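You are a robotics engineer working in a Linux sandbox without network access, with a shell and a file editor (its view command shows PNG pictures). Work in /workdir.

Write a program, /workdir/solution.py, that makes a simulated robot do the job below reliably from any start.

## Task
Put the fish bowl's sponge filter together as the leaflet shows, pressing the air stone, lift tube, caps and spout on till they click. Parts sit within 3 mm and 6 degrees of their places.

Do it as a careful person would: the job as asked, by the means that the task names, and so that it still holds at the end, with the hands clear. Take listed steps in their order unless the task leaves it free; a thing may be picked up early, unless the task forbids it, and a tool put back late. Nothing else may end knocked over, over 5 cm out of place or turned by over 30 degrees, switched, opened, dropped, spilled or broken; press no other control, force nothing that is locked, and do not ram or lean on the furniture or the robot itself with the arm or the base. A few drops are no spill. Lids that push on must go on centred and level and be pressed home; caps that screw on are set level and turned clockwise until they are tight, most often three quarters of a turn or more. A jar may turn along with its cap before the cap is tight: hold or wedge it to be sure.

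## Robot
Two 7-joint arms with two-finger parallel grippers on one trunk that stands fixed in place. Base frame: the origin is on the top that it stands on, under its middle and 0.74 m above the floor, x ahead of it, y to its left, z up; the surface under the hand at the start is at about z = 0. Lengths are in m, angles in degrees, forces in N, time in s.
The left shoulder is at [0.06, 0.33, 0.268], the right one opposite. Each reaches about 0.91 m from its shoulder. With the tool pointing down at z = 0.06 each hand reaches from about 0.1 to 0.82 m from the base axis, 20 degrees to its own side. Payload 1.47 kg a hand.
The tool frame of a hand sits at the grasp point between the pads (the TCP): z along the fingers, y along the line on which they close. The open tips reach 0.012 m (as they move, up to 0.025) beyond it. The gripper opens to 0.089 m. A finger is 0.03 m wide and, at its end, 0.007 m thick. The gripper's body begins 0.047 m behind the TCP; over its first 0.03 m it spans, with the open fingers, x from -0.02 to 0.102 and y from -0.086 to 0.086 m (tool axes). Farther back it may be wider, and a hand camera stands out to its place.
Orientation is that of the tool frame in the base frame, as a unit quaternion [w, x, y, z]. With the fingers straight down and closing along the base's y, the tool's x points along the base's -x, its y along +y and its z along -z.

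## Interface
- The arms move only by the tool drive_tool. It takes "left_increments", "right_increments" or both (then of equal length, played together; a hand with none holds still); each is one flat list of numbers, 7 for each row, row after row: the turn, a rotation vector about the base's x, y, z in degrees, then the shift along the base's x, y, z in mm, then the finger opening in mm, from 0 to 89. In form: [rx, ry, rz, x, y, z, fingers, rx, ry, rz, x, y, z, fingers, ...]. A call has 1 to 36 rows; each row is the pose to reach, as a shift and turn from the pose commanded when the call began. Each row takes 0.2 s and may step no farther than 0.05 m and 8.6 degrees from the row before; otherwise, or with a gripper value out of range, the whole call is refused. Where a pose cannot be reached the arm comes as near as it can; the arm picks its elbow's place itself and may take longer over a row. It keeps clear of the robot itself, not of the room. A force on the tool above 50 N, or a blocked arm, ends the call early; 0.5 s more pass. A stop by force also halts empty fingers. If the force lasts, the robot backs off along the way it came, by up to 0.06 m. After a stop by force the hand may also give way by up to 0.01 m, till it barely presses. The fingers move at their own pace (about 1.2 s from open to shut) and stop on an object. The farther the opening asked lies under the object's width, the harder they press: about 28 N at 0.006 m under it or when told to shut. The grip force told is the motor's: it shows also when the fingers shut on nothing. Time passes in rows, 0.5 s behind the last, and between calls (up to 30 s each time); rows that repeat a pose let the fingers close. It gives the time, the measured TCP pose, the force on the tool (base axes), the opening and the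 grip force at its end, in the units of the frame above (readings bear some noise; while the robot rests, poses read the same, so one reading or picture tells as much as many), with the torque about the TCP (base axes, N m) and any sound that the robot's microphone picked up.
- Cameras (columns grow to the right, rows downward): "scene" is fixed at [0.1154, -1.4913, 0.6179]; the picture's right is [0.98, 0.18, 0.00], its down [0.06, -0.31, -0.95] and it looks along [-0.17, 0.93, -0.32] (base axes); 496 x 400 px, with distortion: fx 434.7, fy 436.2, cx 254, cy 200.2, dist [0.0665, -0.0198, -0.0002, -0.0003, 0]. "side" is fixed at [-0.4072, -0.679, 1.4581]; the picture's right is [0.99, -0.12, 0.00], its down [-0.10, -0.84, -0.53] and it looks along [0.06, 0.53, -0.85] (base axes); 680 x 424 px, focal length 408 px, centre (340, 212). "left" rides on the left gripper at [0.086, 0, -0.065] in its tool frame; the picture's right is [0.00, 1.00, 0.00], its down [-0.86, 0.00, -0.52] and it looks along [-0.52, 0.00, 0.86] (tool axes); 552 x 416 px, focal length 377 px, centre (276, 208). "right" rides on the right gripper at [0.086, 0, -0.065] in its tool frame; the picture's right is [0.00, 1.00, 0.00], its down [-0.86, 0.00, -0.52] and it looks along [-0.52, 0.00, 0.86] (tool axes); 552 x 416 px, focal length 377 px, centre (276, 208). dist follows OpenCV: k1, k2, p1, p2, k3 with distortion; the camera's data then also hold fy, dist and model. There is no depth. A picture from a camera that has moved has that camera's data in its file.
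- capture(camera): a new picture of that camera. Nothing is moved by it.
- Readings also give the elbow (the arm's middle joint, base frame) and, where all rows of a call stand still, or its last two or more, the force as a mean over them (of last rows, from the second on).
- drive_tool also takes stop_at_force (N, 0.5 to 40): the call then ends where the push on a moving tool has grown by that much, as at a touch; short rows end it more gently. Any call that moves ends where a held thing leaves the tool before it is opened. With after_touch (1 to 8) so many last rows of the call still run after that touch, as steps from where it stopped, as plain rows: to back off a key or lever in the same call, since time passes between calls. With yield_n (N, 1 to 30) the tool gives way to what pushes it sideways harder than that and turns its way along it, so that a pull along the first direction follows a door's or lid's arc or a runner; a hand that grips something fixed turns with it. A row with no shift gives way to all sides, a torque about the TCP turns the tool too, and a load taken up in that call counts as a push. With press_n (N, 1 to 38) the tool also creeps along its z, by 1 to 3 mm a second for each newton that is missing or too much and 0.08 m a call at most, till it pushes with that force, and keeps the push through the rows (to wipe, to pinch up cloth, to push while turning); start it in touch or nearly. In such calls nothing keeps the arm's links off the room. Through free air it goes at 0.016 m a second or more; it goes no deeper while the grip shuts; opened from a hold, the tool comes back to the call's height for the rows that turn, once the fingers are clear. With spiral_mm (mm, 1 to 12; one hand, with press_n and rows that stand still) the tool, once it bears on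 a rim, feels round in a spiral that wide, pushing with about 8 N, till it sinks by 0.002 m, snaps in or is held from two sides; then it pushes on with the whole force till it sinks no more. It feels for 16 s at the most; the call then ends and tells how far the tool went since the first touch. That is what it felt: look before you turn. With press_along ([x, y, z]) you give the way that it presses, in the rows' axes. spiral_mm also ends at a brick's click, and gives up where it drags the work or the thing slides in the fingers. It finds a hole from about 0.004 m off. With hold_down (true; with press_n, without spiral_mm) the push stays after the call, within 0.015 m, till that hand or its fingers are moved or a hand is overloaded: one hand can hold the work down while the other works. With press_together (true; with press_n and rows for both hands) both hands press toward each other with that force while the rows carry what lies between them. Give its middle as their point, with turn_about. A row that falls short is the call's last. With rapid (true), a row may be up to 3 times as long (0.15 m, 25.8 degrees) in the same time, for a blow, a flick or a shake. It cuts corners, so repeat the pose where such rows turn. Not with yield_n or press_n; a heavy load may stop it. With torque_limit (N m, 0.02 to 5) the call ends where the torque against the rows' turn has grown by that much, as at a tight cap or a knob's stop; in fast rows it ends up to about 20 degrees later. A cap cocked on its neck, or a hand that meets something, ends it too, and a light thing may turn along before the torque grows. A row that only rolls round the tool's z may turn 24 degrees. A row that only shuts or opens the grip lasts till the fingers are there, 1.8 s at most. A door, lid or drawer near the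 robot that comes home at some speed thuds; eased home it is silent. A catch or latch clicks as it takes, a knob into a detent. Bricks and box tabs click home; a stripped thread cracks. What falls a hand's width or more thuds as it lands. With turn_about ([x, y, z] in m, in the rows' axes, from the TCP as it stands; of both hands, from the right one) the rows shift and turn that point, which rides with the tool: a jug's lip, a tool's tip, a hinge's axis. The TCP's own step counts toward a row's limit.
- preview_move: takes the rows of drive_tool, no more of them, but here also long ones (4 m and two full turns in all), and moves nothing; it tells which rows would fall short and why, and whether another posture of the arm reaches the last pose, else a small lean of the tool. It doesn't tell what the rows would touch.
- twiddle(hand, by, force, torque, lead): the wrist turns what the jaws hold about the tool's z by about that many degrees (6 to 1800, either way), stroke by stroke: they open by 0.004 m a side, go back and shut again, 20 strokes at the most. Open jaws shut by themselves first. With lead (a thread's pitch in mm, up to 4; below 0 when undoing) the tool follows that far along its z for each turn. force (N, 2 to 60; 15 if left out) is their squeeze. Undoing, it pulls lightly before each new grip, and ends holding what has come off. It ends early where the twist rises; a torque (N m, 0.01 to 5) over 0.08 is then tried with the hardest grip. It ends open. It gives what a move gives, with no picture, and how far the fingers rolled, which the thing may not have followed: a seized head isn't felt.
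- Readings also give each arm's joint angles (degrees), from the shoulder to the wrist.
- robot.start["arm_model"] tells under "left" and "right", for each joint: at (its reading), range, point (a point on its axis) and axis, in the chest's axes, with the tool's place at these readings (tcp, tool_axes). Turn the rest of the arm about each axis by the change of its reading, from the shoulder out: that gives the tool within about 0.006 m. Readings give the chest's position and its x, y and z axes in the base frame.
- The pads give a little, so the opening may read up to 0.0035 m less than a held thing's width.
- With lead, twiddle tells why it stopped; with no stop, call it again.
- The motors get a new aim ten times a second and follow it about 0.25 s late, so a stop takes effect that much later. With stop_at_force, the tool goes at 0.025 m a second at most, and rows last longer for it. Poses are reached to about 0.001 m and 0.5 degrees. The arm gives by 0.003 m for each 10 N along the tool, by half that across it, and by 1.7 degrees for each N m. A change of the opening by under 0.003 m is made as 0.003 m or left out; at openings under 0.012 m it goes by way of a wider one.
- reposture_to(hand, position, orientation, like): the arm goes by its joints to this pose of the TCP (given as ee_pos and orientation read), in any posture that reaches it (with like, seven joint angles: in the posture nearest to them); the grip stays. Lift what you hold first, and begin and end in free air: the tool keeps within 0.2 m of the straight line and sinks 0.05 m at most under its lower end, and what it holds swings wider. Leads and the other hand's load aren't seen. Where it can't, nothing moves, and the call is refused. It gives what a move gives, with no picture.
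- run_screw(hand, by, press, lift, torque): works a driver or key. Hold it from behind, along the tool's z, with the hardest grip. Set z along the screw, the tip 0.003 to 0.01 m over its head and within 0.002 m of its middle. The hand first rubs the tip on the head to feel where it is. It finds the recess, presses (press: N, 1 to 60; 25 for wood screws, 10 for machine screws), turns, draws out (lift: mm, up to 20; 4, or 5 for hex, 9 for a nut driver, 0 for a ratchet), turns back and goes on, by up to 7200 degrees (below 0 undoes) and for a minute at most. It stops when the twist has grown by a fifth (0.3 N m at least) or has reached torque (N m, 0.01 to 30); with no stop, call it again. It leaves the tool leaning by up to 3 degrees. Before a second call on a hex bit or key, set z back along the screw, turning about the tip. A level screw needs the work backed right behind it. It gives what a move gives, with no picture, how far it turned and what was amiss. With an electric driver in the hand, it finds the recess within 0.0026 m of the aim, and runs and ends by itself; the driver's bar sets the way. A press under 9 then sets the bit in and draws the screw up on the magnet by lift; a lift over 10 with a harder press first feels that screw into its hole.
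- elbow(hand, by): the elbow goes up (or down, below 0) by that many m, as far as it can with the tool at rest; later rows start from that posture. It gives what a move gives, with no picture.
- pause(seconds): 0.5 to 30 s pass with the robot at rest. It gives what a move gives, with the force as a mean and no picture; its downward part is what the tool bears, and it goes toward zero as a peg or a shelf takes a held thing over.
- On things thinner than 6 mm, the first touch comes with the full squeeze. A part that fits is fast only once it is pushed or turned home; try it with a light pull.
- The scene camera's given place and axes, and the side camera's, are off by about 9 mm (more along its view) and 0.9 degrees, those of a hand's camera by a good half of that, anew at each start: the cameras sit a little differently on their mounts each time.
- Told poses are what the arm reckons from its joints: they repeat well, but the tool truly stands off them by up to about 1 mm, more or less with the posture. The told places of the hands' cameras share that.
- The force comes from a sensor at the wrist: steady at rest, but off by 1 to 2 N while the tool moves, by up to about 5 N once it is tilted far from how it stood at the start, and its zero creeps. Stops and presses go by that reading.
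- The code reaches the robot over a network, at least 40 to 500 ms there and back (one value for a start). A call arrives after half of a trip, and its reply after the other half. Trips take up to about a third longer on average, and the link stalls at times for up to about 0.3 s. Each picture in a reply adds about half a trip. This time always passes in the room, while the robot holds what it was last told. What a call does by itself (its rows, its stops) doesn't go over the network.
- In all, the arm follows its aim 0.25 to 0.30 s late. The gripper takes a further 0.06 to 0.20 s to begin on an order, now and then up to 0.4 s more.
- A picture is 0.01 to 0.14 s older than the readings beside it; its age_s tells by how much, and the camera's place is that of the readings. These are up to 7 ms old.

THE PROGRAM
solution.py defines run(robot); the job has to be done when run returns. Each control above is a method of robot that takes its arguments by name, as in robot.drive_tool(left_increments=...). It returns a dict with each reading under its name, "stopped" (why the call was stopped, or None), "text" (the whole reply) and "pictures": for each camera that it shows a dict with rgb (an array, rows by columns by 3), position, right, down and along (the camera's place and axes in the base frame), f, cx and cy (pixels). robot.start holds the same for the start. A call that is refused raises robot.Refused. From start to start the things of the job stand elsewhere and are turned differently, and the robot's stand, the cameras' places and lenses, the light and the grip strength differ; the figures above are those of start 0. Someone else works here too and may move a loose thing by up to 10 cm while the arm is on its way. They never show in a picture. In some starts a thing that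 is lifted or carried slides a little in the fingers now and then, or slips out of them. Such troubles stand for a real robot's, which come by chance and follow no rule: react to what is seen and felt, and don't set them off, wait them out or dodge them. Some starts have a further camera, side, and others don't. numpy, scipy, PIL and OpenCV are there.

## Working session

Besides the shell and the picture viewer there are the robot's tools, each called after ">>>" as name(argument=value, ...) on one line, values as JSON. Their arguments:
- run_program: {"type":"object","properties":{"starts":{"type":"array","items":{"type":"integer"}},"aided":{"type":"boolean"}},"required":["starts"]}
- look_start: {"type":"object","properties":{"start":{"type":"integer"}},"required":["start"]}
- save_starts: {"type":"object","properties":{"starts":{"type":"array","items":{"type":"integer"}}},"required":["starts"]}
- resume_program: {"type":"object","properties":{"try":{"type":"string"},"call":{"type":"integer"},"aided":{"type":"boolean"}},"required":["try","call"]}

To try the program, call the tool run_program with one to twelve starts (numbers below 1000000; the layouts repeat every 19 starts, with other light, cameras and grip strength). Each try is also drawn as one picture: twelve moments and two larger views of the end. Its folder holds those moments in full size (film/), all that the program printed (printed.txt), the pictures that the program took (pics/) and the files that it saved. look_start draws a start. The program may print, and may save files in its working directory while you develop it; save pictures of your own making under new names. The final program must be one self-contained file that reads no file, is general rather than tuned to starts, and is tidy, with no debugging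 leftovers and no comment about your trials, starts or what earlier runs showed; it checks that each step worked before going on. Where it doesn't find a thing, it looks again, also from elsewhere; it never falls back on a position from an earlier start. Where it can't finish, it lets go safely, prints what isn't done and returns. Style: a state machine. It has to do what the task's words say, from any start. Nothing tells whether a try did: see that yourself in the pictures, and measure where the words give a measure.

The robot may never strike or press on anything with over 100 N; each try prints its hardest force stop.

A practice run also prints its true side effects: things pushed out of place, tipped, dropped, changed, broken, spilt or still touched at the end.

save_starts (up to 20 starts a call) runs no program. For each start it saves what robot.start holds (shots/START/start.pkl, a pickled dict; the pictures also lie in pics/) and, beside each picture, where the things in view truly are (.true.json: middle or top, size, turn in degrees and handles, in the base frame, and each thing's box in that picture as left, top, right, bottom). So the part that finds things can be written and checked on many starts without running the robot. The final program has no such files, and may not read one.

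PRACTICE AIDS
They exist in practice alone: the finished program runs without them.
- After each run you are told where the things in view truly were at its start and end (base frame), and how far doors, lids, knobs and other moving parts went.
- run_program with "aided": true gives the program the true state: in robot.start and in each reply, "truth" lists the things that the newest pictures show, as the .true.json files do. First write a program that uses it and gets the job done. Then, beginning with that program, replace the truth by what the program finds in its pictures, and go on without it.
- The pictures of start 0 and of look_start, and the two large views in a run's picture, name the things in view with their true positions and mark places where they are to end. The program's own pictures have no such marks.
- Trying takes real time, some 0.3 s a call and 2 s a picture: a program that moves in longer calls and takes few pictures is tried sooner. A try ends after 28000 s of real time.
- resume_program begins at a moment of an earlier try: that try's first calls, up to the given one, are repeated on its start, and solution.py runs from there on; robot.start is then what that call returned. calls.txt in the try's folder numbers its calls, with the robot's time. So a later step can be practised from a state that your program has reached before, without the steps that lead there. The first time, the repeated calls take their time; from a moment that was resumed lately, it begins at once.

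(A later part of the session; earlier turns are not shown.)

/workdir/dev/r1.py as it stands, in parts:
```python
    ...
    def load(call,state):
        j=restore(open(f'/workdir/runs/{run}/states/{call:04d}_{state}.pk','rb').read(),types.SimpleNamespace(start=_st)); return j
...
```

View /tmp/end.png

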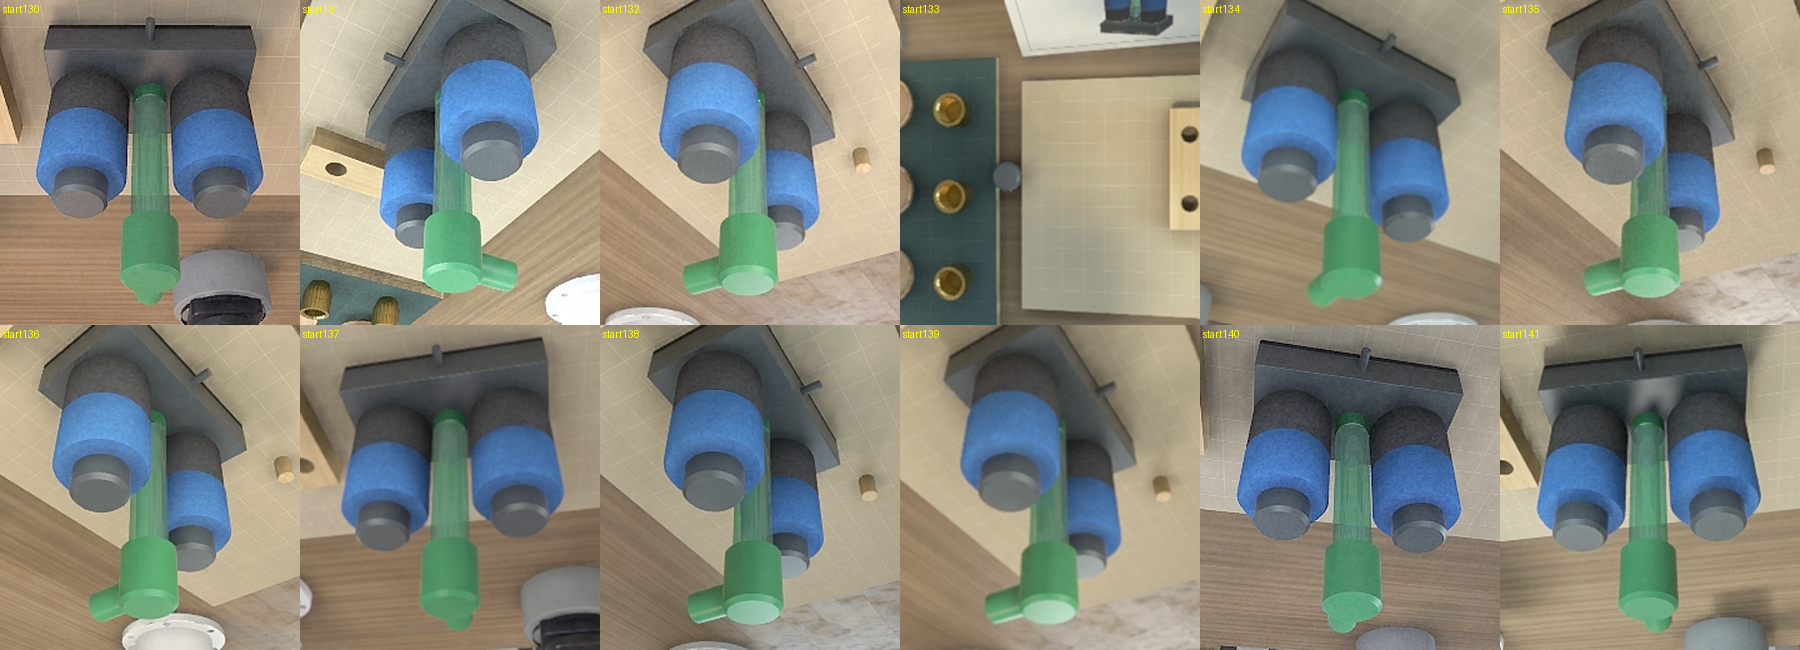

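View /workdir/runs/041_start133/film.png

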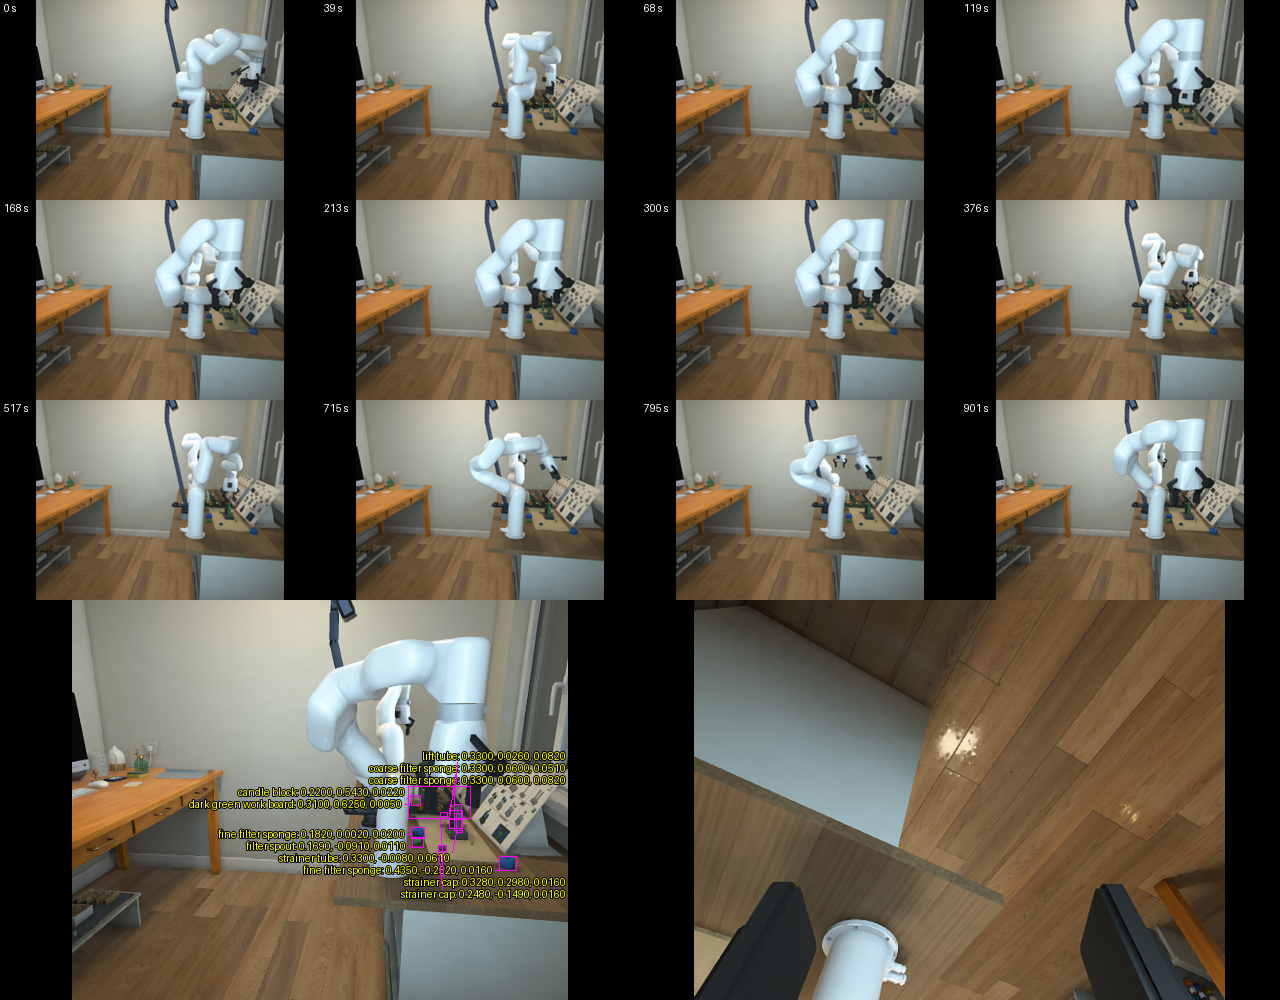

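```bash
cd /workdir && cat dev/mont.py; cat runs/041_start133/printed.txt; sed -n 215,400p runs/041_start133/calls.txt | awk '{printf "%s:%s:%s ", $1,$2,substr($4,1,4)}'; echo; ls runs/041_start133/pics/*.png | xargs -n1 basename | tr '\n' ' '
```

```text
import sys
from PIL import Image, ImageDraw
# mont.py out cols scale files...
out=sys.argv[1]; cols=int(sys.argv[2]); sc=float(sys.argv[3]); fs=sys.argv[4:]
ims=[Image.open(f).convert('RGB') for f in fs]
ims=[i.resize((int(i.size[0]*sc),int(i.size[1]*sc)),Image.LANCZOS) for i in ims]
W=max(i.size[0] for i in ims);H=max(i.size[1] for i in ims)
M=Image.new('RGB',(W*cols,H*((len(ims)+cols-1)//cols)))
for k,i in enumerate(ims):
    ImageDraw.Draw(i).text((3,3),'/'.join(fs[k].split('/')[-3:]).replace('/pics',''),fill=(255,255,0))
    M.paste(i,((k%cols)*W,(k//cols)*H))
M.save(out)
air stone fitted
lift tube fitted
strainer tube fitted
strainer tube fitted
thread: the coarse sponge does not go on
recover: the coarse sponge is no longer between the fingers
check: the coarse sponge is not in its place
thread: the coarse sponge does not go on
pick: the coarse sponge is no longer under the hand
inspect: the coarse sponge is not where it was seen
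inspect: the coarse sponge is not where it was seen
not done: coarse sponge, coarse sponge, fine sponge, fine sponge, cap, cap, spout
215:384.8:prev 216:389.8:driv 217:391.5:driv 218:391.6:capt 219:391.8:prev 220:393.9:driv 221:395.6:repo 222:395.7:prev 223:397.9:driv 224:398.1:capt 225:398.4:prev 226:400.7:driv 227:400.8:capt 228:403.8:prev 229:406.5:driv 230:406.6:capt 231:406.8:prev 232:411.5:driv 233:411.6:capt 234:413.3:prev 235:418.8:driv 236:418.9:capt 237:420.0:driv 238:421.1:driv 239:422.1:driv 240:425.6:driv 241:426.6:driv 242:427.6:driv 243:428.7:driv 244:431.0:driv 245:432.7:paus 246:434.3:paus 247:436.6:driv 248:436.7:prev 249:441.8:driv 250:441.9:capt 251:444.7:driv 252:446.1:driv 253:446.3:capt 254:447.1:prev 255:448.7:driv 256:448.9:capt 257:452.7:driv 258:453.7:driv 259:454.8:driv 260:455.8:driv 261:458.3:driv 262:460.4:driv 263:463.2:driv 264:464.8:driv 265:465.9:driv 266:466.9:driv 267:467.9:driv 268:469.8:driv 269:470.8:driv 270:471.8:driv 271:472.9:driv 272:474.5:driv 273:476.8:driv 274:476.9:capt 275:477.8:prev 276:480.5:driv 277:480.6:capt 278:480.8:prev 279:485.4:driv 280:485.6:capt 281:486.7:prev 282:490.8:driv 283:491.8:driv 284:492.9:driv 285:495.7:driv 286:496.8:driv 287:497.8:driv 288:498.9:driv 289:499.9:driv 290:501.0:driv 291:502.0:driv 292:503.1:driv 293:504.1:driv 294:505.2:driv 295:506.2:driv 296:507.3:driv 297:508.3:driv 298:509.4:driv 299:510.4:driv 300:511.4:driv 301:512.5:driv 302:513.5:driv 303:515.8:driv 304:517.4:driv 305:517.5:capt 306:518.1:prev 307:520.7:driv 308:520.9:capt 309:521.1:prev 310:525.8:driv 311:525.9:capt 312:527.2:prev 313:532.3:driv 314:535.9:driv 315:536.9:driv 316:538.0:driv 317:539.1:driv 318:542.2:driv 319:543.2:driv 320:544.3:driv 321:545.4:driv 322:546.5:driv 323:547.5:driv 324:548.6:driv 325:549.6:driv 326:550.6:driv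 327:551.7:driv 328:552.8:driv 329:553.8:driv 330:554.8:driv 331:555.9:driv 332:556.9:driv 333:558.0:driv 334:559.0:driv 335:560.0:driv 336:561.1:driv 337:563.3:driv 338:565.2:driv 339:565.3:capt 340:565.8:prev 341:569.7:driv 342:569.8:capt 343:570.0:prev 344:574.7:driv 345:574.8:capt 346:576.9:prev 347:579.5:driv 348:579.6:capt 349:579.9:prev 350:584.0:driv 351:584.1:capt 352:584.3:prev 353:586.3:driv 354:590.4:repo 355:590.5:prev 356:592.8:driv 357:592.9:capt 358:593.2:prev 359:595.4:driv 360:595.5:capt 361:598.6:prev 362:605.6:driv 363:605.8:prev 364:612.4:driv 365:612.5:capt 366:612.8:prev 367:617.6:driv 368:621.3:driv 369:621.4:capt 370:622.1:prev 371:624.7:driv 372:629.8:repo 373:629.9:prev 374:635.6:driv 375:635.7:prev 376:641.4:driv 377:642.6:repo 378:642.7:prev 379:645.8:driv 380:645.9:capt 381:646.1:prev 382:650.9:driv 383:654.6:driv 384:654.9:capt 385:655.3:prev 386:658.3:driv 387:658.5:capt 388:658.7:prev 389:663.4:driv 390:663.5:capt 391:663.9:prev 392:666.4:driv 393:668.4:repo 394:668.6:prev 395:671.0:driv 396:671.1:capt 397:671.4:prev 398:676.0:driv 399:676.1:capt 400:676.7:prev 
000_left.png 000_right.png 000_scene.png 000_side.png 009_right.png 012_right.png 016_right.png 019_right.png 023_right.png 027_right.png 032_right.png 039_left.png 042_left.png 046_left.png 051_left.png 055_left.png 060_left.png 068_left.png 073_left.png 079_left.png 090_left.png 111_left.png 115_left.png 118_left.png 123_left.png 136_left.png 154_left.png 157_left.png 160_left.png 165_left.png 173_left.png 181_left.png 184_left.png 187_left.png 191_left.png 199_left.png 205_left.png 214_right.png 220_right.png 224_right.png 238_right.png 241_right.png 243_right.png 247_right.png 250_right.png 254_right.png 261_right.png 264_right.png 267_right.png 270_right.png 274_right.png 289_right.png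 292_right.png 295_right.png 314_right.png 317_right.png 320_right.png 347_right.png 350_right.png 353_right.png 382_right.png 385_right.png 389_right.png 392_right.png 395_right.png 401_right.png 404_right.png 410_left.png 414_left.png 426_right.png 430_right.png 433_right.png 436_right.png 442_right.png 446_right.png 454_left.png 457_left.png 460_left.png 463_left.png 469_right.png 472_right.png 475_right.png 480_left.png 484_left.png 493_right.png 496_right.png 499_right.png 502_right.png 505_right.png 509_right.png 513_right.png 516_right.png 519_right.png 522_right.png 525_right.png 528_right.png 531_right.png 534_right.png 538_right.png 545_right.png 548_right.png 556_left.png 559_left.png 565_right.png 569_right.png 575_right.png 
```

```bash
cd /workdir && cat src/p5_job.py
```

```text
# ---------------------------------------------------------------- the job

class State(Enum):
    SURVEY = auto()
    CALIBRATE = auto()
    SORT_OUT = auto()
    CHOOSE = auto()
    SEARCH = auto()
    INSPECT = auto()
    PLAN = auto()
    MAKE_ROOM = auto()
    NUDGE = auto()
    CLEAR_AWAY = auto()
    PICK = auto()
    SET_DOWN = auto()
    ALIGN = auto()
    THREAD = auto()
    RESEAT = auto()
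    TRUE_UP = auto()
    PRESS = auto()
    CHECK = auto()
    PUSH = auto()
    TWIST = auto()
    REVIEW = auto()
    RECOVER = auto()
    GIVE_UP = auto()
    DONE = auto()


class Hunch:
    """Where a seat may lie beside its measured place. Each try that misses makes a patch less likely."""
    OFFSETS = np.stack(np.mgrid[-20:21, -20:21], -1) * 0.0002

    def __init__(self):
        self.odds = (1 + ((self.OFFSETS / [0.0022, 0.0018]) ** 2).sum(-1)) ** -3

    def best(self):
        return self.OFFSETS.reshape(-1, 2)[cv2.GaussianBlur(self.odds, (0, 0), 2.5).argmax()]

    def missed(self, offset):
        self.odds *= 1 - 0.85 * np.exp(-(np.linalg.norm(self.OFFSETS - offset, axis=-1) / 0.00075) ** 4)


class Job:
    """The state machine: each state is the method of its name, which returns the next state."""
    MOST_SETBACKS = 40
    MOST_STEPS = 600
    HARDEST_PUSH = 46.0

    def __init__(self, robot):
        self.rig = Rig(robot)
        self.hands = [Hand(self.rig, "right"), Hand(self.rig, "left")]
        self.hand = self.hands[1]
        self.bench = Bench(self.hands)
        self.seats = leaflet_steps()
        self.overview = []
        self.seat = self.part = self.course = self.target = self.unloaded = self.hunch = None
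        self.shunned, self.flaws = [], []
        self.lay_anew = self.at_seat = self.leaflet_moved = False
        self.setbacks = self.searches = self.nudges = self.lays = 0
        self.tries = self.pushes = self.twists = self.clicks = 0

    def run(self, state=State.SURVEY):
        for step in itertools.count():
            if state is State.DONE:
                return
            if self.setbacks > self.MOST_SETBACKS or step > self.MOST_STEPS:
                state = State.GIVE_UP
            try:
                state = getattr(self, state.name.lower())()
            except Exception as trouble:
                print(f"{state.name.lower()}: {trouble}")
                self.setbacks += 1
                state = State.RECOVER

    # ---- helpers

    @property
    def clicked(self):
        return self.rig.clicks() > self.clicks

    def planner(self):
        return Planner(self.bench, self.hands, self.hand, self.part, self.shunned, self.lays)

    def use(self, hand):
        """Lets one arm work; the other waits at its side."""
        if hand is not self.hand:
            self.hand.travel(self.hand.parking, self.bench.airspace())
            self.hand = hand

    def go(self, tool):
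        self.hand.travel(tool, self.bench.airspace())

    def hover(self, tool):
        self.go(tool)
        self.hand.settle(tool)

    def glance(self, tools):
        """A picture from the first of the poses that the arm gets to, in a list that is empty if there is none."""
        if self.hand.load is None:
            self.hand.opening = Hand.OPEN
        for tool in tools[:3]:
            try:
                self.go(tool)
            except NoWay:
                continue
            return [self.hand.look()]
        return []

    def glance_from(self, target, bearing, slants, distances, leeway=50):
        """A picture of a place from about this bearing, in a list that is empty if there is no such view."""
        bearings = bearing + np.linspace(-leeway, leeway, 7)
        options = self.planner().viewpoints(self.hand, target, bearings, slants, distances)
        options.sort(key=lambda option: option[0] + abs(option[1] - bearing) / 40)
        return self.glance([tool for _, _, tool in options])

    def view_pairs(self, target, distances, slants):
        """The arm that has it easier to see a place from two sides, with its first and its second poses."""
        planner, pairs = self.planner(), []
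        for hand in [self.hand] + [hand for hand in self.hands if hand is not self.hand and not self.hand.load]:
            options = planner.viewpoints(hand, target, range(10 * (self.setbacks % 3), 360, 30), slants, distances)
            facing = lean_and_yaw(hand.pose.R)[1] + 180
            pairs += [(a[0] + b[0] + max(0, 110 - abs(wrap(a[1] - b[1]))) / 25 + 2.5 * (hand is not self.hand)
                       + (abs(wrap(a[1] - facing)) + abs(wrap(a[1] - b[1]))) / 600, hand, a[2], b[2])
                      for a, b in itertools.product(options, repeat=2)]
            if pairs and min(pair[0] for pair in pairs) < 2.5:
                break
        pairs.sort(key=lambda pair: pair[0])
        hand = pairs[0][1] if pairs else self.hand
        return hand, [list(dict.fromkeys(pair[k] for pair in pairs if pair[1] is hand)) for k in (2, 3)]

    def look_round(self, target, distances=(0.19, 0.23, 0.28), slants=(31, 18)):
        """Two pictures of a place from well apart."""
        for farther in (0, 0.04, 0.08):
            hand, choices = self.view_pairs(target, np.add(distances, farther), slants)
            self.use(hand)
            views = [view for tools in choices for view in self.glance(tools)]
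            if len(views) == 2:
                return views
        raise Trouble("no camera gets a view of that place")

    def wanted(self):
        return [seat.kind for seat in self.seats if seat.part is None]

    def withdraw(self, distance):
        hand = self.hand
        if not hand.move(hand.pose.shifted(distance * way_out(hand.pose)), 0.008):
            raise Trouble("the hand was stopped as it rose")

    def let_go(self):
        """Opens the fingers. Returns the part where it then is."""
        hand = self.hand
        part = Thing(hand.load.kind, hand.pose @ hand.load.pose)
        hand.fingers(self.course.grasp.width + RELEASE)
        hand.load = None
        return part

    # ---- finding things

    def survey(self):
        """Pictures of the whole workplace from high up."""
        self.use(self.hands[0])
        self.overview = []
        for camera_y, y in ((-0.2, -0.22), (0.0, 0.02), (0.17, 0.26)):
            target = np.array([0.32 + 0.015 * (self.setbacks % 3), y, 0])
            sway = np.degrees(np.arctan2(y - camera_y, 0.46))
            self.overview += self.glance([self.hand.view_pose(target, distance, 0, 0).turned(sway * X, target)
                                          for distance in (0.46, 0.42)])
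        if all(hand.calibrated for hand in self.hands):
            return State.SORT_OUT
        self.bench.find_furniture(self.overview)
        self.bench.find_foot(self.overview)
        return State.CALIBRATE

    def calibrate(self):
        """Finds how each camera really sits on its hand, from the foot and the fingers."""
        bench = self.bench
        for hand in [hand for hand in self.hands if not hand.calibrated]:
            self.use(hand)
            top = level(bench.foot.middle) + 0.033 * Z
            leeway = min(90, 45 + 15 * self.setbacks)
            views = [view for bearing in (0, 70, 150)
                     for view in self.glance_from(top, -hand.side * bearing, (31, 20), (0.21, 0.25, 0.29), leeway)]
            views += self.glance_from(top, 90 * hand.side, (20, 10), (0.3, 0.33, 0.26), leeway)
            if len(views) < 3:
                raise Trouble("the foot can't be viewed from enough sides")
            if hand.tint is None:
                hand.tint = views[-1].board_tint(bench.board)
            foot = resting(FOOT, turn(heading(bench.foot.pose.R[:, 0]) * Z), bench.foot.middle, bench.ground)
            if fit([foot], views, [], spread_of([0.02, 0.02, 0], [0, 0, 5]), WIDE_RADII, calibrate=True) < 0.55:
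                hand.mount = hand.told_mount
                raise Trouble(f"the {hand.name} camera's pictures don't agree")
            bench.foot, hand.calibrated = foot, True
            bench.face_inlet(views)
        bench.find_furniture(self.overview)
        return State.SORT_OUT

    def sort_out(self):
        """Finds the filter and the parts that are still to be fitted in the overview."""
        bench = self.bench
        bench.loose, self.part = [], None
        if bench.sorted_out:
            bench.find_leaflet(self.overview)
            bench.find_assembly(self.overview)
        bench.find_loose(self.overview, self.wanted())
        if not bench.sorted_out:
            bench.note_holders()
        bench.sorted_out = True
        return State.CHOOSE

    def choose(self):
        """The leaflet's next step, and a part for it."""
        seat = next((seat for seat in self.seats if seat.part is None), None)
        if seat is None:
            return State.REVIEW
        if seat is not self.seat:
            self.seat, self.shunned = seat, []
            self.searches = self.nudges = self.lays = 0
        parts = [thing for thing in self.bench.loose if thing.kind is seat.kind]
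        if not parts:
            return State.SEARCH
        place = seat.pose(self.bench.foot).p
        self.part = min(parts, key=lambda part: norm(part.middle - place) + 0.3 * sum(
            norm(tool.p - part.middle) < 0.05 for tool in self.shunned))
        return State.INSPECT

    def search(self):
        """Looks for a missing part from other sides and from closer by."""
        self.searches += 1
        self.part = None
        if self.searches > 3:
            return State.GIVE_UP
        bench = self.bench
        for x, y in ((0, 0), (0, -0.2), (0, 0.22), (-0.12, 0), (0.1, -0.3), (-0.1, -0.3), (0.1, 0.25)):
            place = level(bench.foot.middle) + [x, y, 0] + 0.03 * toward(120 * self.searches)
            try:
                views = self.look_round(place, (0.32, 0.36), (25, 12))
            except Trouble:
                continue
            bench.find_loose(views, self.wanted())
            if bench.count(self.seat.kind):
                return State.CHOOSE
        return State.SURVEY

    def inspect(self):
        """Measures how the part lies and finds the end that has the socket."""
        bench, part, kind = self.bench, self.part, self.part.kind
        views = self.look_round(part.middle + 0.03 * Z * (kind in TUBES and part.tilt < 45))
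        others = bench.things(but=part)
        guesses = [part] + [resting(kind, np.eye(3), part.middle, bench.ground)] * (kind not in (STONE, SPOUT))
        found, worth = locate(kind, part.middle, views, others, bench.grounds(), NEAR_RADII, guesses,
                              4 if kind in TUBES else 7)
        if worth < 0.45:
            bench.let_downs.append(part)
            raise Trouble(f"the {kind.name} is not where it was seen")
        part.pose, self.lay_anew = found.pose, False
        if kind.socket:
            if 60 < part.tilt < 120:
                for side in (-1, 1):
                    views += self.glance_from(part.middle, heading(side * part.pose.axis), (55, 43, 31),
                                              (0.17, 0.2, 0.23), 30)
                fit([part], views[-2:], others, spread_of([0.003, 0.003, 0.001], [3, 3, 15]), NEAR_RADII)
            lower, upper = (0.2 if value is None else value
                            for value in (hollowness(part, views[-2:]), hollowness(part.flipped(), views[-2:])))
            self.lay_anew = kind is STONE and abs(lower - upper) < 0.15 and self.lays < 2
            if upper > lower + 0.15 * (kind is SPOUT):
                part.pose = part.flipped().pose
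                fit([part], views[-2:], others, spread_of([0.004, 0.004, 0.001], [3, 3, 10]), NEAR_RADII)
        elif kind in TUBES:
            if marking(part.flipped(), views) > marking(part, views) + 0.3 * np.sign(part.pose.axis[2].round()):
                part.pose = part.flipped().pose
                fit([part], views, others, spread_of(0.002, 2), FINE_RADII)
        elif part.tilt > 90:
            part.pose = part.flipped().pose
        bench.follow_board(views)
        bench.settle(part)
        return State.PLAN

    def plan(self):
        """Finds a way to handle the part, or else a way to make room for the fingers."""
        if self.part.kind is not self.seat.kind:
            self.course = self.planner().removal()
            return State.PICK if self.course else State.CHOOSE
        self.course = self.planner().plan(self.seat, self.lay_anew)
        if self.course:
            return State.PICK
        if self.bench.is_by_leaflet(self.part) and not self.leaflet_moved:
            return State.MAKE_ROOM
        self.nudges += 1
        return State.NUDGE if self.nudges % 3 else State.CLEAR_AWAY

    # ---- handling

    def stroke(self, hand, start, shift, force):
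        """Comes down with shut fingers, pushes along the ground and rises. Tells how far it has pushed."""
        self.use(hand)
        self.shunned.append(start)
        hand.opening = 0.0
        self.hover(start.shifted(0.04 * Z))
        if hand.feel(start, 0.006):
            hand.feel(start.shifted(shift), 0.0, force)
        pushed = level(hand.pose.p - start.p)
        hand.move(hand.pose.shifted(-0.003 * unit(shift)))
        self.withdraw(0.05)
        return pushed

    def make_room(self):
        """Slides the leaflet back by a finger's breadth where it keeps the fingers from a part."""
        planner = Planner(self.bench, self.hands, self.hand, None, self.shunned)
        hand, start, shift = planner.leaflet_stroke(self.part)
        if hand is None:
            return State.NUDGE
        self.leaflet_moved = norm(self.stroke(hand, start, shift, 8)) > 0.012
        self.setbacks += 1
        return State.SURVEY

    def nudge(self):
        """Pushes a part that can't be gripped where it lies a little way along the ground."""
        self.setbacks += 1
        hand, start, shift = self.planner().nudge()
        if hand is None:
            return State.CLEAR_AWAY
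        self.part.pose = self.part.pose.shifted(self.stroke(hand, start, shift, 4))
        return State.INSPECT

    def clear_away(self):
        """Turns to the loose neighbour that is most in the way of the fingers, to put it elsewhere."""
        part, self.shunned = self.part, []
        looming = {thing: thing.corners[:, 2].max() / norm(level(thing.middle - part.middle))
                   for thing in self.bench.loose if thing.kind is not part.kind}
        self.setbacks += 1
        if max(looming.values(), default=0) < 0.6:
            raise Trouble(f"the fingers can't get at the {part.kind.name}")
        self.part = max(looming, key=looming.get)
        return State.INSPECT

    def pick(self):
        """Hovers over the part, looks again, feels its way down and grips."""
        bench, part, grasp, kind = self.bench, self.part, self.course.grasp, self.part.kind
        self.use(self.course.hand)
        hand, rise = self.hand, 0.03 + kind.bite
        self.shunned.append(grasp.tool)
< truncated lines 343-438 >
...           self.target.R = turn(swing(held.axis, Z)) @ held.R
        if seat.goes_on is not FOOT:
            tube = next(other.part for other in self.seats if other.kind is seat.goes_on and other.side == seat.side)
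            seen = Thing(tube.kind, tube.pose)
            fit([seen], [view], bench.things(but=tube), spread_of(0.0003, [0.6, 0.6, 0]), FINE_RADII)
            self.target = self.target.shifted(level(seen.pose @ (tube.kind.length * Z) - self.target.p))
        return sureness

    def over_seat(self, height, aside=np.zeros(3)):
        """The tool's pose that holds the part this high over its place."""
        return self.target.shifted(height * Z + aside) @ self.hand.load.pose.inverse()

    def way_left(self):
        """How high the held part is over its place."""
        return (self.hand.pose @ self.hand.load.pose.p)[2] - self.target.p[2]

    def back_off(self):
        self.hand.move(self.hand.pose.shifted(max(0.005, self.seat.depth + 0.008 - self.way_left()) * Z), 0.004)
        raise Trouble(f"the {self.seat.kind.name} does not go on")

    def align(self):
        """Holds the part over its seat till a picture shows the two in line.

        A part that may sit crooked in the fingers could wedge on a strainer, so it is taken anew.
        """
        hand, hover = self.hand, self.seat.hover
        self.target = Pose(self.seat.pose(self.bench.foot).p, self.course.goal.pose.R)
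        self.clicks, self.pushes = self.rig.clicks(), 0
        self.go(self.over_seat(hover))
        self.at_seat = True
        for _ in range(3):
            if self.measure_seat() < 0.5 and self.seat.goes_on is STRAINER and self.lays < 2:
                self.plan_to_put_away()
                return State.SET_DOWN
            tool = self.over_seat(hover)
            if hand.pose.is_near(tool, 0.005, 4):
                break
            if not hand.pose.is_near(tool, 0.04, 12):
                raise Trouble(f"the {self.seat.kind.name} is far out of line with its seat")
            hand.settle(tool, tolerance=0.002)
        return State.THREAD

    def thread(self):
        """Gets the part started on its seat: by light tries round the measured place, at last in a spiral."""
        hand, seat = self.hand, self.seat
        if not hand.feel(self.over_seat(seat.depth + 0.004), 0.0, 5):
            self.learn_height()
        self.unloaded = hand.force
        if not any(self.try_on() for _ in range(8 if seat.kind in SPONGES else 12)):
            if self.tries >= 2 and seat.kind not in SPONGES:
                hand.settle(self.over_seat(seat.depth + 0.003), hand.load.pose.p)
                hand.spiral(9)
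                hand.relax(self.unloaded)
            if not self.is_threaded():
                self.back_off()
        return State.TRUE_UP if seat.kind is SPOUT and not self.clicked else State.PRESS

    def try_on(self):
        """Lowers the part at the likeliest spot, and lifts it again if it doesn't go on there."""
        hand, depth, soft = self.hand, self.seat.depth, self.seat.kind in SPONGES
        frame = turn(heading(hand.pose.R[:, 0]) * Z)[:, :2]
        start = self.over_seat(depth + 0.003, frame @ self.hunch.best())
        hand.settle(start, hand.load.pose.p, (0.0004, 0.0004, 0.0015))
        hand.sink(self.way_left() - depth + 0.006, 0.01, 4.5 if soft else 6)
        if soft and self.is_firm():
            hand.sink(self.way_left() - depth + 0.008, 0.01, 6)
        if self.is_threaded():
            return True
        self.hunch.missed((hand.pose @ hand.load.pose.p - self.target.p) @ frame)
        self.learn_height()
        hand.move(hand.pose.shifted(0.003 * Z), 0.002)
        return False

    def learn_height(self):
        """A touch on the seat's rim tells how far the part has slid; after a long slide it is lined up anew."""
        hand, slid = self.hand, self.way_left() - self.seat.depth
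        if slid < 0.02:
            hand.load.pose = hand.load.pose.shifted((np.clip(slid, -MM, MM) - slid) * hand.pose.R[2])
        if slid > 0.003:
            self.back_off()

    def is_firm(self):
        """A sponge stops giving between the fingers once the tube is in it."""
        return self.hand.width > self.course.grasp.width - 0.005

    def is_threaded(self):
        return self.clicked or (self.way_left() < self.seat.depth - 0.0028 and self.is_firm())

    def draws_strainer(self, view):
        """Whether the strainer, which only stands in its hole, has come up with the held part."""
        if not self.at_seat or self.seat.goes_on is not STRAINER or self.way_left() > self.seat.depth + 0.018:
            return False
        column = [seat.part for seat in self.seats if seat.part and seat.side == self.seat.side]
        return self.bench.rise_of(column, view) > 0.004

    def reseat(self):
        """The part is on its strainer after all: lowers the two till the strainer stands in its hole again."""
        hand = self.hand
        hand.sink(self.way_left(), 0.02, 6)
        hand.load.pose = hand.load.pose.shifted(min(0, self.seat.depth - 0.003 - self.way_left()) * hand.pose.R[2])
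        if self.tries < 4:
            return State.PRESS
        self.let_go()
        self.withdraw(0.03 + self.seat.kind.bite)
        return State.CHECK

    def true_up(self):
        """Turns the spout on its tube till the nozzle points away from the air inlet."""
        hand = self.hand
        hand.relax(self.unloaded)
        for _ in range(2):
            self.measure_seat()
            spout = hand.pose @ hand.load.pose
            error = wrap(heading(self.target.R[:, 0]) - heading(spout.R[:, 0]))
            if abs(error) < 1.5:
                break
            hand.move(hand.pose.turned(error * Z, spout.p))
        return State.PRESS

    def press(self):
        """Leads the part down to its place, presses it till it clicks if it is one that does, and lets go."""
        hand, kind = self.hand, self.seat.kind
        fall = self.planner().shortfall(self.over_seat(0), self.course.grasp.width + RELEASE) * (kind in SPONGES)
        for force in (5, 10, 15) if kind in SPONGES else (5, 6, 9):
            hand.sink(self.way_left() - (fall or -0.003), 0.007, force)
            if self.way_left() < fall + 0.0035 or self.clicked:
                break
            if force == 6 and kind in TUBES:
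                hand.spiral(9)
            hand.relax(self.unloaded)
        if kind.clicks and self.way_left() < 0.016 and not self.clicked:
            hand.press(self.way_left() + 0.005, self.HARDEST_PUSH, self.unloaded)
        hand.relax(self.unloaded)
        if not self.clicked and self.way_left() > (0.004 if kind.clicks else self.seat.depth - 0.009):
            self.back_off()
        self.let_go()
        self.withdraw(0.03 + kind.bite)
        return State.CHECK

    def seated(self, seat, views, others):
        """The part as the views show it on its seat; None if it isn't there."""
        home = seat.pose(self.bench.foot)
        spread = spread_of([0.0005, 0.0005, 0.003], [2, 2, 8 * (seat.kind is SPOUT)])
        best, found = 0.23, None
        for high in np.arange(0, seat.depth + 0.004, 0.008):
            part = Thing(seat.kind, home.shifted(high * Z))
            support = fit([part], views, others, spread, COARSE_RADII)
            overlap = Patch(seat.kind, part.middle, views, others).overlap(part)
            worth = support * (0.2 + 0.8 * overlap) - 0.1 * (high > 0)
            if worth > best:
                best, found = worth, part
            if best > 0.6:
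                break
        return found

    def errors(self, part):
        """How far a part stands above its place, and by how much a spout has to be turned."""
        home = self.seat.pose(self.bench.foot)
        askew = wrap(heading(home.R[:, 0]) - heading(part.pose.R[:, 0])) * (part.kind is SPOUT)
        return part.pose.p[2] - home.p[2], askew

    def check(self):
        """Looks whether the part sits in its place: from where the hand is and, in doubt, from round it."""
        bench, seat = self.bench, self.seat
        self.at_seat = False
        bench.pending = [Thing(seat.kind, seat.pose(bench.foot).shifted(seat.depth * Z))]
        for closer in (False, True):
            middle = seat.pose(bench.foot) @ seat.kind.middle
            views = self.look_round(middle, slants=(45, 31)) if closer else [self.hand.look()]
            bench.refit_assembly(views, [Thing(seat.kind, seat.pose(bench.foot))])
            part = self.part = self.seated(seat, views, bench.things())
            if part and np.less(np.abs(self.errors(part)), (0.002, 3)).all():
                break
        if part is None:
            raise Trouble(f"the {seat.kind.name} is not in its place")
        high, askew = self.errors(part)
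        unpressed = high > 0.0025 or (seat.kind.clicks and not self.clicked)
        if unpressed and self.pushes < 2:
            return State.PUSH
        if (high > 0.004 or seat.kind is LIFT) and not self.clicked and self.lays < 4:
            self.lays += 1
            bench.loose.append(part)
            return State.INSPECT if seat.kind is LIFT else State.PLAN
        if abs(askew) > 3 and self.twists < 4:
            return State.TWIST
        if unpressed or abs(askew) > 6:
            self.flaws.append(f"the {seat.kind.name} may not sit right")
        part.pose = seat.pose(bench.foot)
        seat.part, self.part, bench.pending = part, None, []
        bench.fitted.append(part)
        print(f"{seat.kind.name} fitted")
        return State.CHOOSE

    def push(self):
        """Pushes a part that stands on its seat home with the finger tips."""
        hand, kind, high = self.hand, self.seat.kind, self.errors(self.part)[0]
        self.pushes, self.at_seat = self.pushes + 1, True
        opening = 0.02 if kind in SPONGES else 0.0
        top = self.seat.pose(self.bench.foot) @ (kind.length * Z)
        planner = self.planner()
        tools = [Pose(top + (tip_reach(opening) - 0.001) * Z, tool_axes(yaw)) for yaw in range(0, 360, 15)]
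        tool = min(tools, key=lambda tool: planner.shortfall(tool.shifted(0.002 * Z), opening) / 0.001
                   + planner.crowding(tool.shifted(0.002 * Z), opening) + planner.effort(hand, tool))
        hand.opening = opening
        self.hover(tool.shifted((high + 0.02) * Z))
        unloaded = hand.force
        hand.feel(tool.shifted(-0.002 * Z), high + 0.008)
        beyond, most = (0.004, self.HARDEST_PUSH) if kind.clicks else (0.001, 12)
        hand.press(hand.pose.p[2] - tool.p[2] + beyond, most, unloaded)
        hand.relax(unloaded)
        self.withdraw(0.045)
        hand.fingers(0.05)
        return State.CHECK

    def twist(self):
        """Takes the spout again where it sits and turns its nozzle straight."""
        self.twists, self.at_seat = self.twists + 1, True
        self.use(self.course.hand)
        hand, grasp, askew = self.hand, self.course.grasp, self.errors(self.part)[1]
        home = self.seat.pose(self.bench.foot)
        tool = home.turned(-askew * Z, home.p) @ grasp.held.pose.inverse()
        hand.opening = grasp.width + RELEASE
        self.hover(tool.shifted(0.04 * Z))
        if hand.feel(tool, 0.004):
            hand.settle(tool)
            hand.fingers(grasp.width - SPOUT.squeeze)
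            hand.drive([hand.pose.turned(share * askew * Z, home.p) for share in np.linspace(0, 1.2, 12)])
            hand.fingers(grasp.width + RELEASE)
        self.withdraw(0.05)
        return State.CHECK

    # ---- ending

    def review(self):
        """Looks at the finished filter's top parts, which sit right only if all under them do."""
        bench = self.bench
        doubtful = [seat for seat in self.seats if seat.kind in (CAP, SPOUT)]
        for distances, slants in (((0.24, 0.28), (50, 40, 31)), ((0.2, 0.24), (31, 18))):
            if doubtful:
                views = self.look_round(bench.foot.pose @ (0.08 * Z), distances, slants)
                bench.find_assembly(views)
                doubtful = [seat for seat in doubtful if not self.seated(seat, views, bench.things(but=seat.part))]
        for seat in doubtful:
            bench.fitted.remove(seat.part)
            seat.part = None
        if doubtful:
            raise Trouble(f"the {doubtful[0].kind.name} is no longer in its place")
        self.go(self.hand.parking)
        print("; ".join(self.flaws) or "the filter is put together")
        return State.DONE

    def replan(self, goals, limit):
        """A new plan for the part as it is held now. Tells whether there is one."""
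        hand = self.hand
        grasp = replace(self.course.grasp, held=Thing(hand.load.kind, hand.load.pose))
        course = self.planner().placing(hand, grasp, goals, limit)
        if course.hand:
            self.course = course
        return course.hand is not None

    def plan_to_put_away(self):
        planner, held, self.at_seat = self.planner(), self.hand.load, False
        if not (self.replan(planner.rest_goals(held.kind, inverted=True), 30)
                or self.replan(planner.makeshift_goals(held), 40)):
            raise Trouble(f"there is no room to put the {held.kind.name} down")

    def recover(self):
        """After a setback: tries again with the part in the hand, puts it down, or looks at everything anew."""
        hand, bench = self.hand, self.bench
        self.part = None
        if hand.load and self.at_seat and self.clicked:
            self.let_go()
        if hand.load is None:
            if self.at_seat:
                hand.move(hand.pose.shifted(0.04 * way_out(hand.pose)), 0.008)
            return State.CHECK if self.at_seat else State.SURVEY
        view = hand.look()
        self.tries += 1 if self.measure_load(view) > 0.4 else 2
        if self.draws_strainer(view):
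            return State.RESEAT
        if self.course.goal.seat and self.tries < 4:
            if not bench.refit_assembly([view]):
                bench.find_assembly(self.look_round(bench.foot.middle, (0.3, 0.34)))
            if self.replan(self.planner().seat_goals(self.seat), 10):
                return State.ALIGN
        self.plan_to_put_away()
        return State.SET_DOWN

    def give_up(self):
        """Puts down what the hand holds, clears the work and tells what is left to do."""
        hand = self.hand

        def put_away():
            self.plan_to_put_away()
            self.set_down()

        def lower_here():
            hand.sink(hand.pose.p[2], 0.0, 3)
            self.let_go()
            self.withdraw(0.06)

        for step in (put_away, lower_here, None):
            try:
                if step is None:
                    self.go(hand.parking)
                elif hand.load is not None:
                    step()
            except Exception as trouble:
                print(trouble)
        print("not done:", ", ".join(kind.name for kind in self.wanted()) or "the last check")
        return State.DONE


def run(robot):
    Job(robot).run()
```

```bash
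cd /workdir && sed -n 340,442p src/p5_job.py; P=runs/041_start133/pics; python3 dev/mont.py /tmp/m.png 4 0.8 $P/{241,243,247,250,254,261,264,267,270,274,289,292}_right.png
```

```text
        self.use(self.course.hand)
        hand, rise = self.hand, 0.03 + kind.bite
        self.shunned.append(grasp.tool)
        hand.opening = grasp.opening
        self.go(grasp.tool.shifted(rise * way_out(grasp.tool)))
        view, others, before = hand.look(), bench.things(but=part), part.pose
        turns = 12 * (kind is SPOUT or part.tilt > 45)
        support = fit([part], [view], others, spread_of([0.004, 0.004, 0.0004], [0, 0, turns]), NEAR_RADII)
        if support < 0.3 or Patch(kind, part.middle, [view], others).overlap(part) < 0.45:
            raise Trouble(f"the {kind.name} is no longer under the hand")
        tool = part.pose @ before.inverse() @ grasp.tool
        gripped = tool @ grasp.held.pose
        if not tool.is_near(grasp.tool, 0.006, 10):
            self.shunned.pop()
            return State.INSPECT
        out = way_out(tool)
        hand.settle(tool.shifted(rise * out))
        room = bench.grounds()[-1].gap(tool @ finger_skin(round(grasp.opening / MM)))
        sounding = room < 0.003
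        touched = not hand.feel(tool.shifted(-0.004 * sounding * out), 0.012 if sounding else 0.004)
        miss = (hand.pose.p - tool.p) @ out
        if miss > 0.003:
            self.withdraw(rise - miss)
            raise Trouble(f"the fingers met something on their way round the {kind.name}")
        if touched and sounding:
            tool = tool.shifted((miss + min(room, 0.0008)) * out)
            gripped = gripped.shifted((miss + room) * out)
        hand.settle(tool)
        hand.grip(grasp.width - kind.squeeze)
        if hand.width > grasp.width + 0.003 or not (hand.is_propped if kind in SPONGES
                                                    else hand.width > grasp.width - 0.004):
            width = hand.width
            hand.fingers(grasp.opening)
            self.withdraw(rise)
            raise Trouble(f"the grip on the {kind.name} is {width / MM:.0f} mm wide")
        held = hand.pose.inverse() @ gripped
        hand.load = Thing(kind, Pose(held.p * [1, 0, 1] + grasp.held.pose.p * Y, grasp.held.pose.R))
        bench.loose.remove(part)
        self.part, self.tries, self.hunch, self.clicks = None, 0, Hunch(), self.rig.clicks()
        self.shunned.pop()
        self.withdraw(rise)
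        return State.ALIGN if self.course.goal.seat else State.SET_DOWN

    def measure_load(self, view):
        """Finds how the part sits between the fingers now; it may have slid or tipped. Tells how surely."""
        hand, others, held = self.hand, self.bench.things(), view.carried[0]
        kind, gripped, best, found = hand.load.kind, held.pose, 0.35, held.pose
        spins = 6 * (kind is SPOUT and abs(hand.load.pose.R[1, 1]) > 0.7) * np.abs(hand.load.pose.axis)
        pads = view.tool @ ((tip_reach(hand.width) - kind.bite / 2) * Z)
        guesses = [(0, 0.0003, 1, 0.0, FINE_RADII), (0, 0.0003, 1, 0.02, NEAR_RADII),
                   (0, 0.004, 8, 0.15, WIDE_RADII[2:])]
        guesses += [(tipped, 0.004, 8, 0.2, NEAR_RADII) for tipped in (-20, 20, -45, 45)]
        for tipped, slide, pivot, doubt, radii in guesses:
            if best < (0.5 if tipped else 0.85):
                held.pose = gripped.turned(tipped * view.tool.R[:, 1], pads)
                spread = spread_of([0.003, 0.0003, slide], np.maximum([0.5, pivot, 0.5], spins))
                worth = fit([held], [view], others, spread, radii, frame=view.tool.R) - doubt
                if worth > best:
                    best, found = worth, held.pose
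        held.pose = found
        if not hand.is_propped and (kind not in SPONGES
                                    or Patch(held.kind, held.middle, [view], others).overlap(held) < 0.4):
            hand.load = None
            self.at_seat |= kind is self.seat.kind and norm(level(pads - self.seat.pose(self.bench.foot).p)) < 0.04
            raise Trouble(f"the {kind.name} is no longer between the fingers")
        hand.load.pose = view.tool.inverse() @ held.pose
        return best

    def set_down(self):
        """Lays or stands the part on a free spot."""
        hand, goal = self.hand, self.course.goal
        self.go((goal.pose @ hand.load.pose.inverse()).shifted(0.06 * Z))
        self.measure_load(hand.look())
        tool = goal.pose @ hand.load.pose.inverse()
        hand.settle(tool.shifted(0.06 * Z))
        unloaded = hand.force
        hand.feel(tool.shifted(-0.004 * Z), 0.012 + self.course.fall)
        hand.relax(unloaded)
        if hand.pose.p[2] > tool.p[2] + self.course.fall + 0.006:
            self.withdraw(0.04)
            raise Trouble("something is on the spot that looked free")
        hand.settle(hand.pose.shifted(0.0005 * Z))
        self.part = self.let_go()
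        self.bench.loose.append(self.part)
        self.lays += 1
        self.setbacks += 2 * (self.lays > 5)
        self.withdraw(0.05)
        return State.INSPECT if self.part.kind is self.seat.kind else State.CHOOSE

    def measure_seat(self):
        """Measures the held part and its seat in one picture. Tells how surely the part was measured."""
        bench, seat, view = self.bench, self.seat, self.hand.look()
        sureness = self.measure_load(view)
        if not bench.refit_assembly([view]):
            raise Trouble("the filter is not where it was")
        self.target = seat.pose(bench.foot)
        if seat.kind is not SPOUT:
            held = view.carried[0].pose
            self.target.R = turn(swing(held.axis, Z)) @ held.R
        if seat.goes_on is not FOOT:
            tube = next(other.part for other in self.seats if other.kind is seat.goes_on and other.side == seat.side)
            seen = Thing(tube.kind, tube.pose)
            fit([seen], [view], bench.things(but=tube), spread_of(0.0003, [0.6, 0.6, 0]), FINE_RADII)
```

View /tmp/m.png

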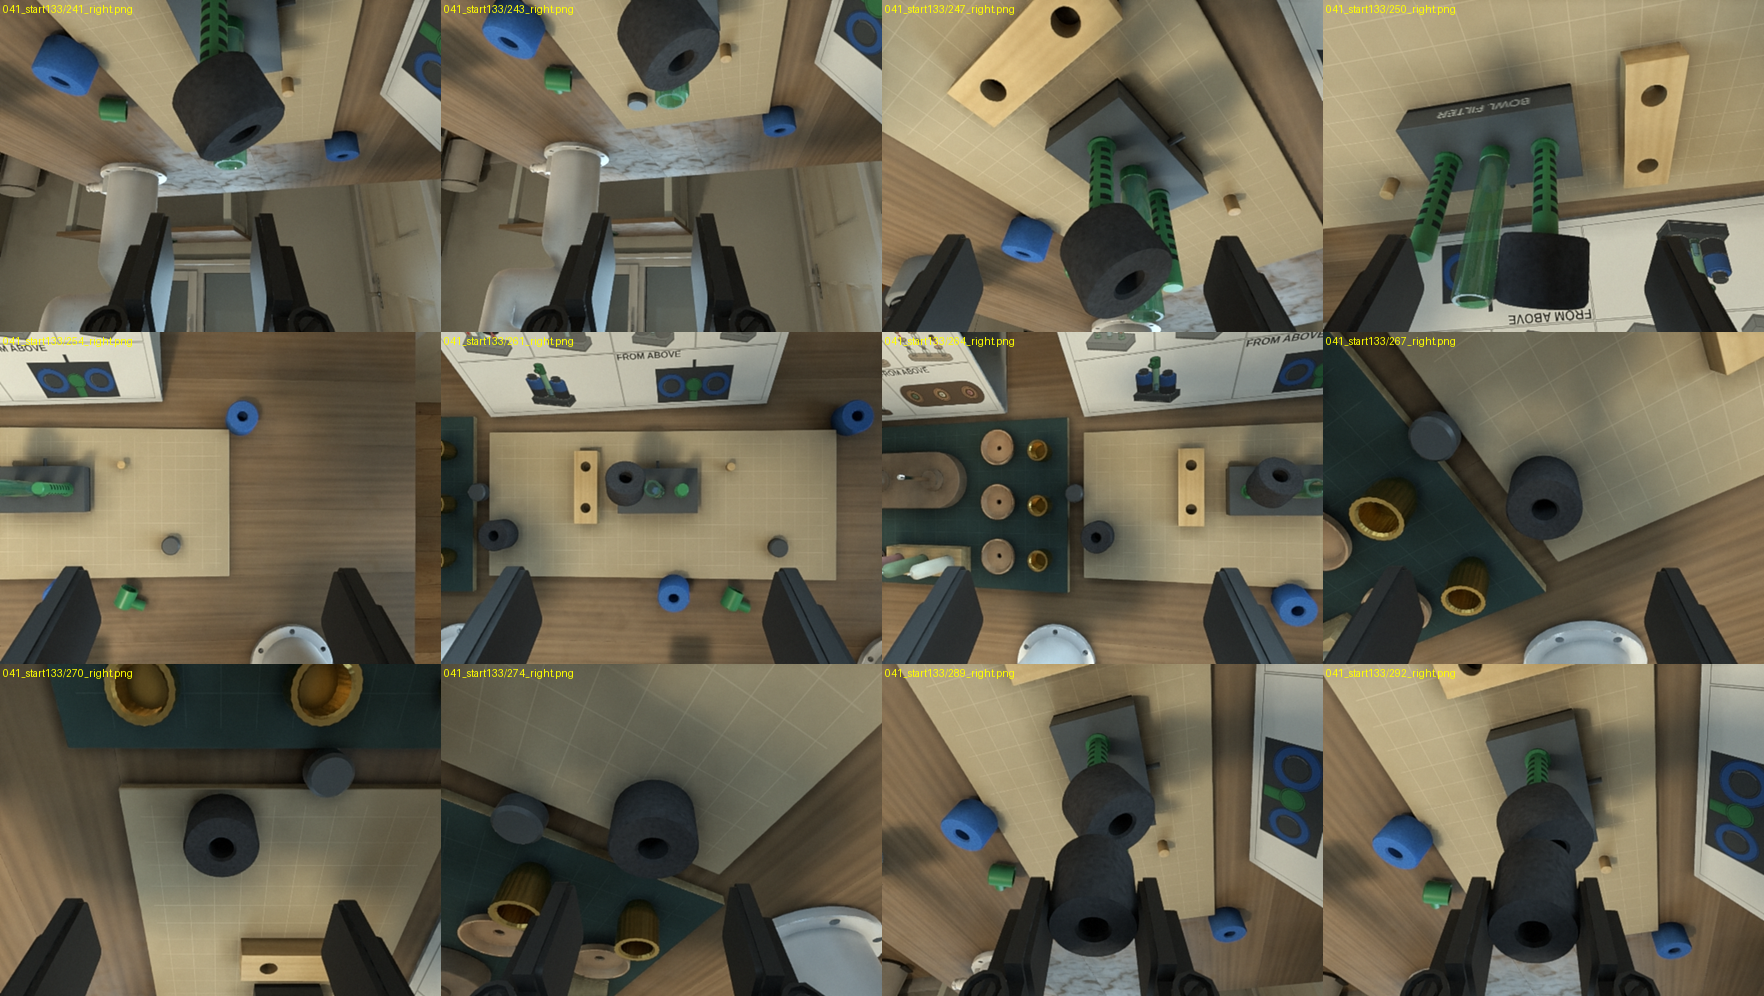

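```bash
cd /workdir && P=runs/041_start133/pics; python3 dev/mont.py /tmp/m.png 4 0.8 $P/{214,220,224,238,295,314,317,320,347,350,353,382}_right.png; sed -n 175,216p runs/041_start133/calls.txt | awk '{printf "%s:%s:%s ", $1,$2,substr($4,1,4)}'; echo; for n in 214 220 224 238 241; do python3 -c "
import json;d=json.load(open('$P/${n}_right.json'));print($n,{k:d[k] for k in d if k in('time','position','time_s','t','age_s')}, list(d))"; done
```

```text
175:318.0:driv 176:318.2:prev 177:323.8:driv 178:327.9:repo 179:328.1:prev 180:330.9:driv 181:331.1:capt 182:331.3:prev 183:331.4:prev 184:336.3:driv 185:339.9:driv 186:340.1:capt 187:341.4:prev 188:346.2:driv 189:349.3:driv 190:349.4:capt 191:350.5:driv 192:351.6:driv 193:352.6:driv 194:356.2:driv 195:357.3:driv 196:358.3:driv 197:359.4:driv 198:361.7:driv 199:363.3:paus 200:365.6:driv 201:365.7:prev 202:369.8:driv 203:369.9:capt 204:370.9:driv 205:372.4:driv 206:372.5:capt 207:374.7:driv 208:374.8:capt 209:375.8:prev 210:378.2:driv 211:378.3:capt 212:378.5:prev 213:383.2:driv 214:383.3:capt 215:384.8:prev 216:389.8:driv 
214 {'position': [0.3133, 0.1424, 0.2562], 'age_s': 0.05} ['position', 'right', 'down', 'along', 'f', 'cx', 'cy', 'age_s']
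220 {'position': [0.1434, 0.1803, 0.1964], 'age_s': 0.051} ['position', 'right', 'down', 'along', 'f', 'cx', 'cy', 'age_s']
224 {'position': [0.2931, 0.1753, 0.1191], 'age_s': 0.049} ['position', 'right', 'down', 'along', 'f', 'cx', 'cy', 'age_s']
238 {'position': [0.3599, 0.1729, 0.1875], 'age_s': 0.029} ['position', 'right', 'down', 'along', 'f', 'cx', 'cy', 'age_s']
241 {'position': [0.3598, 0.1728, 0.1863], 'age_s': 0.026} ['position', 'right', 'down', 'along', 'f', 'cx', 'cy', 'age_s']
```

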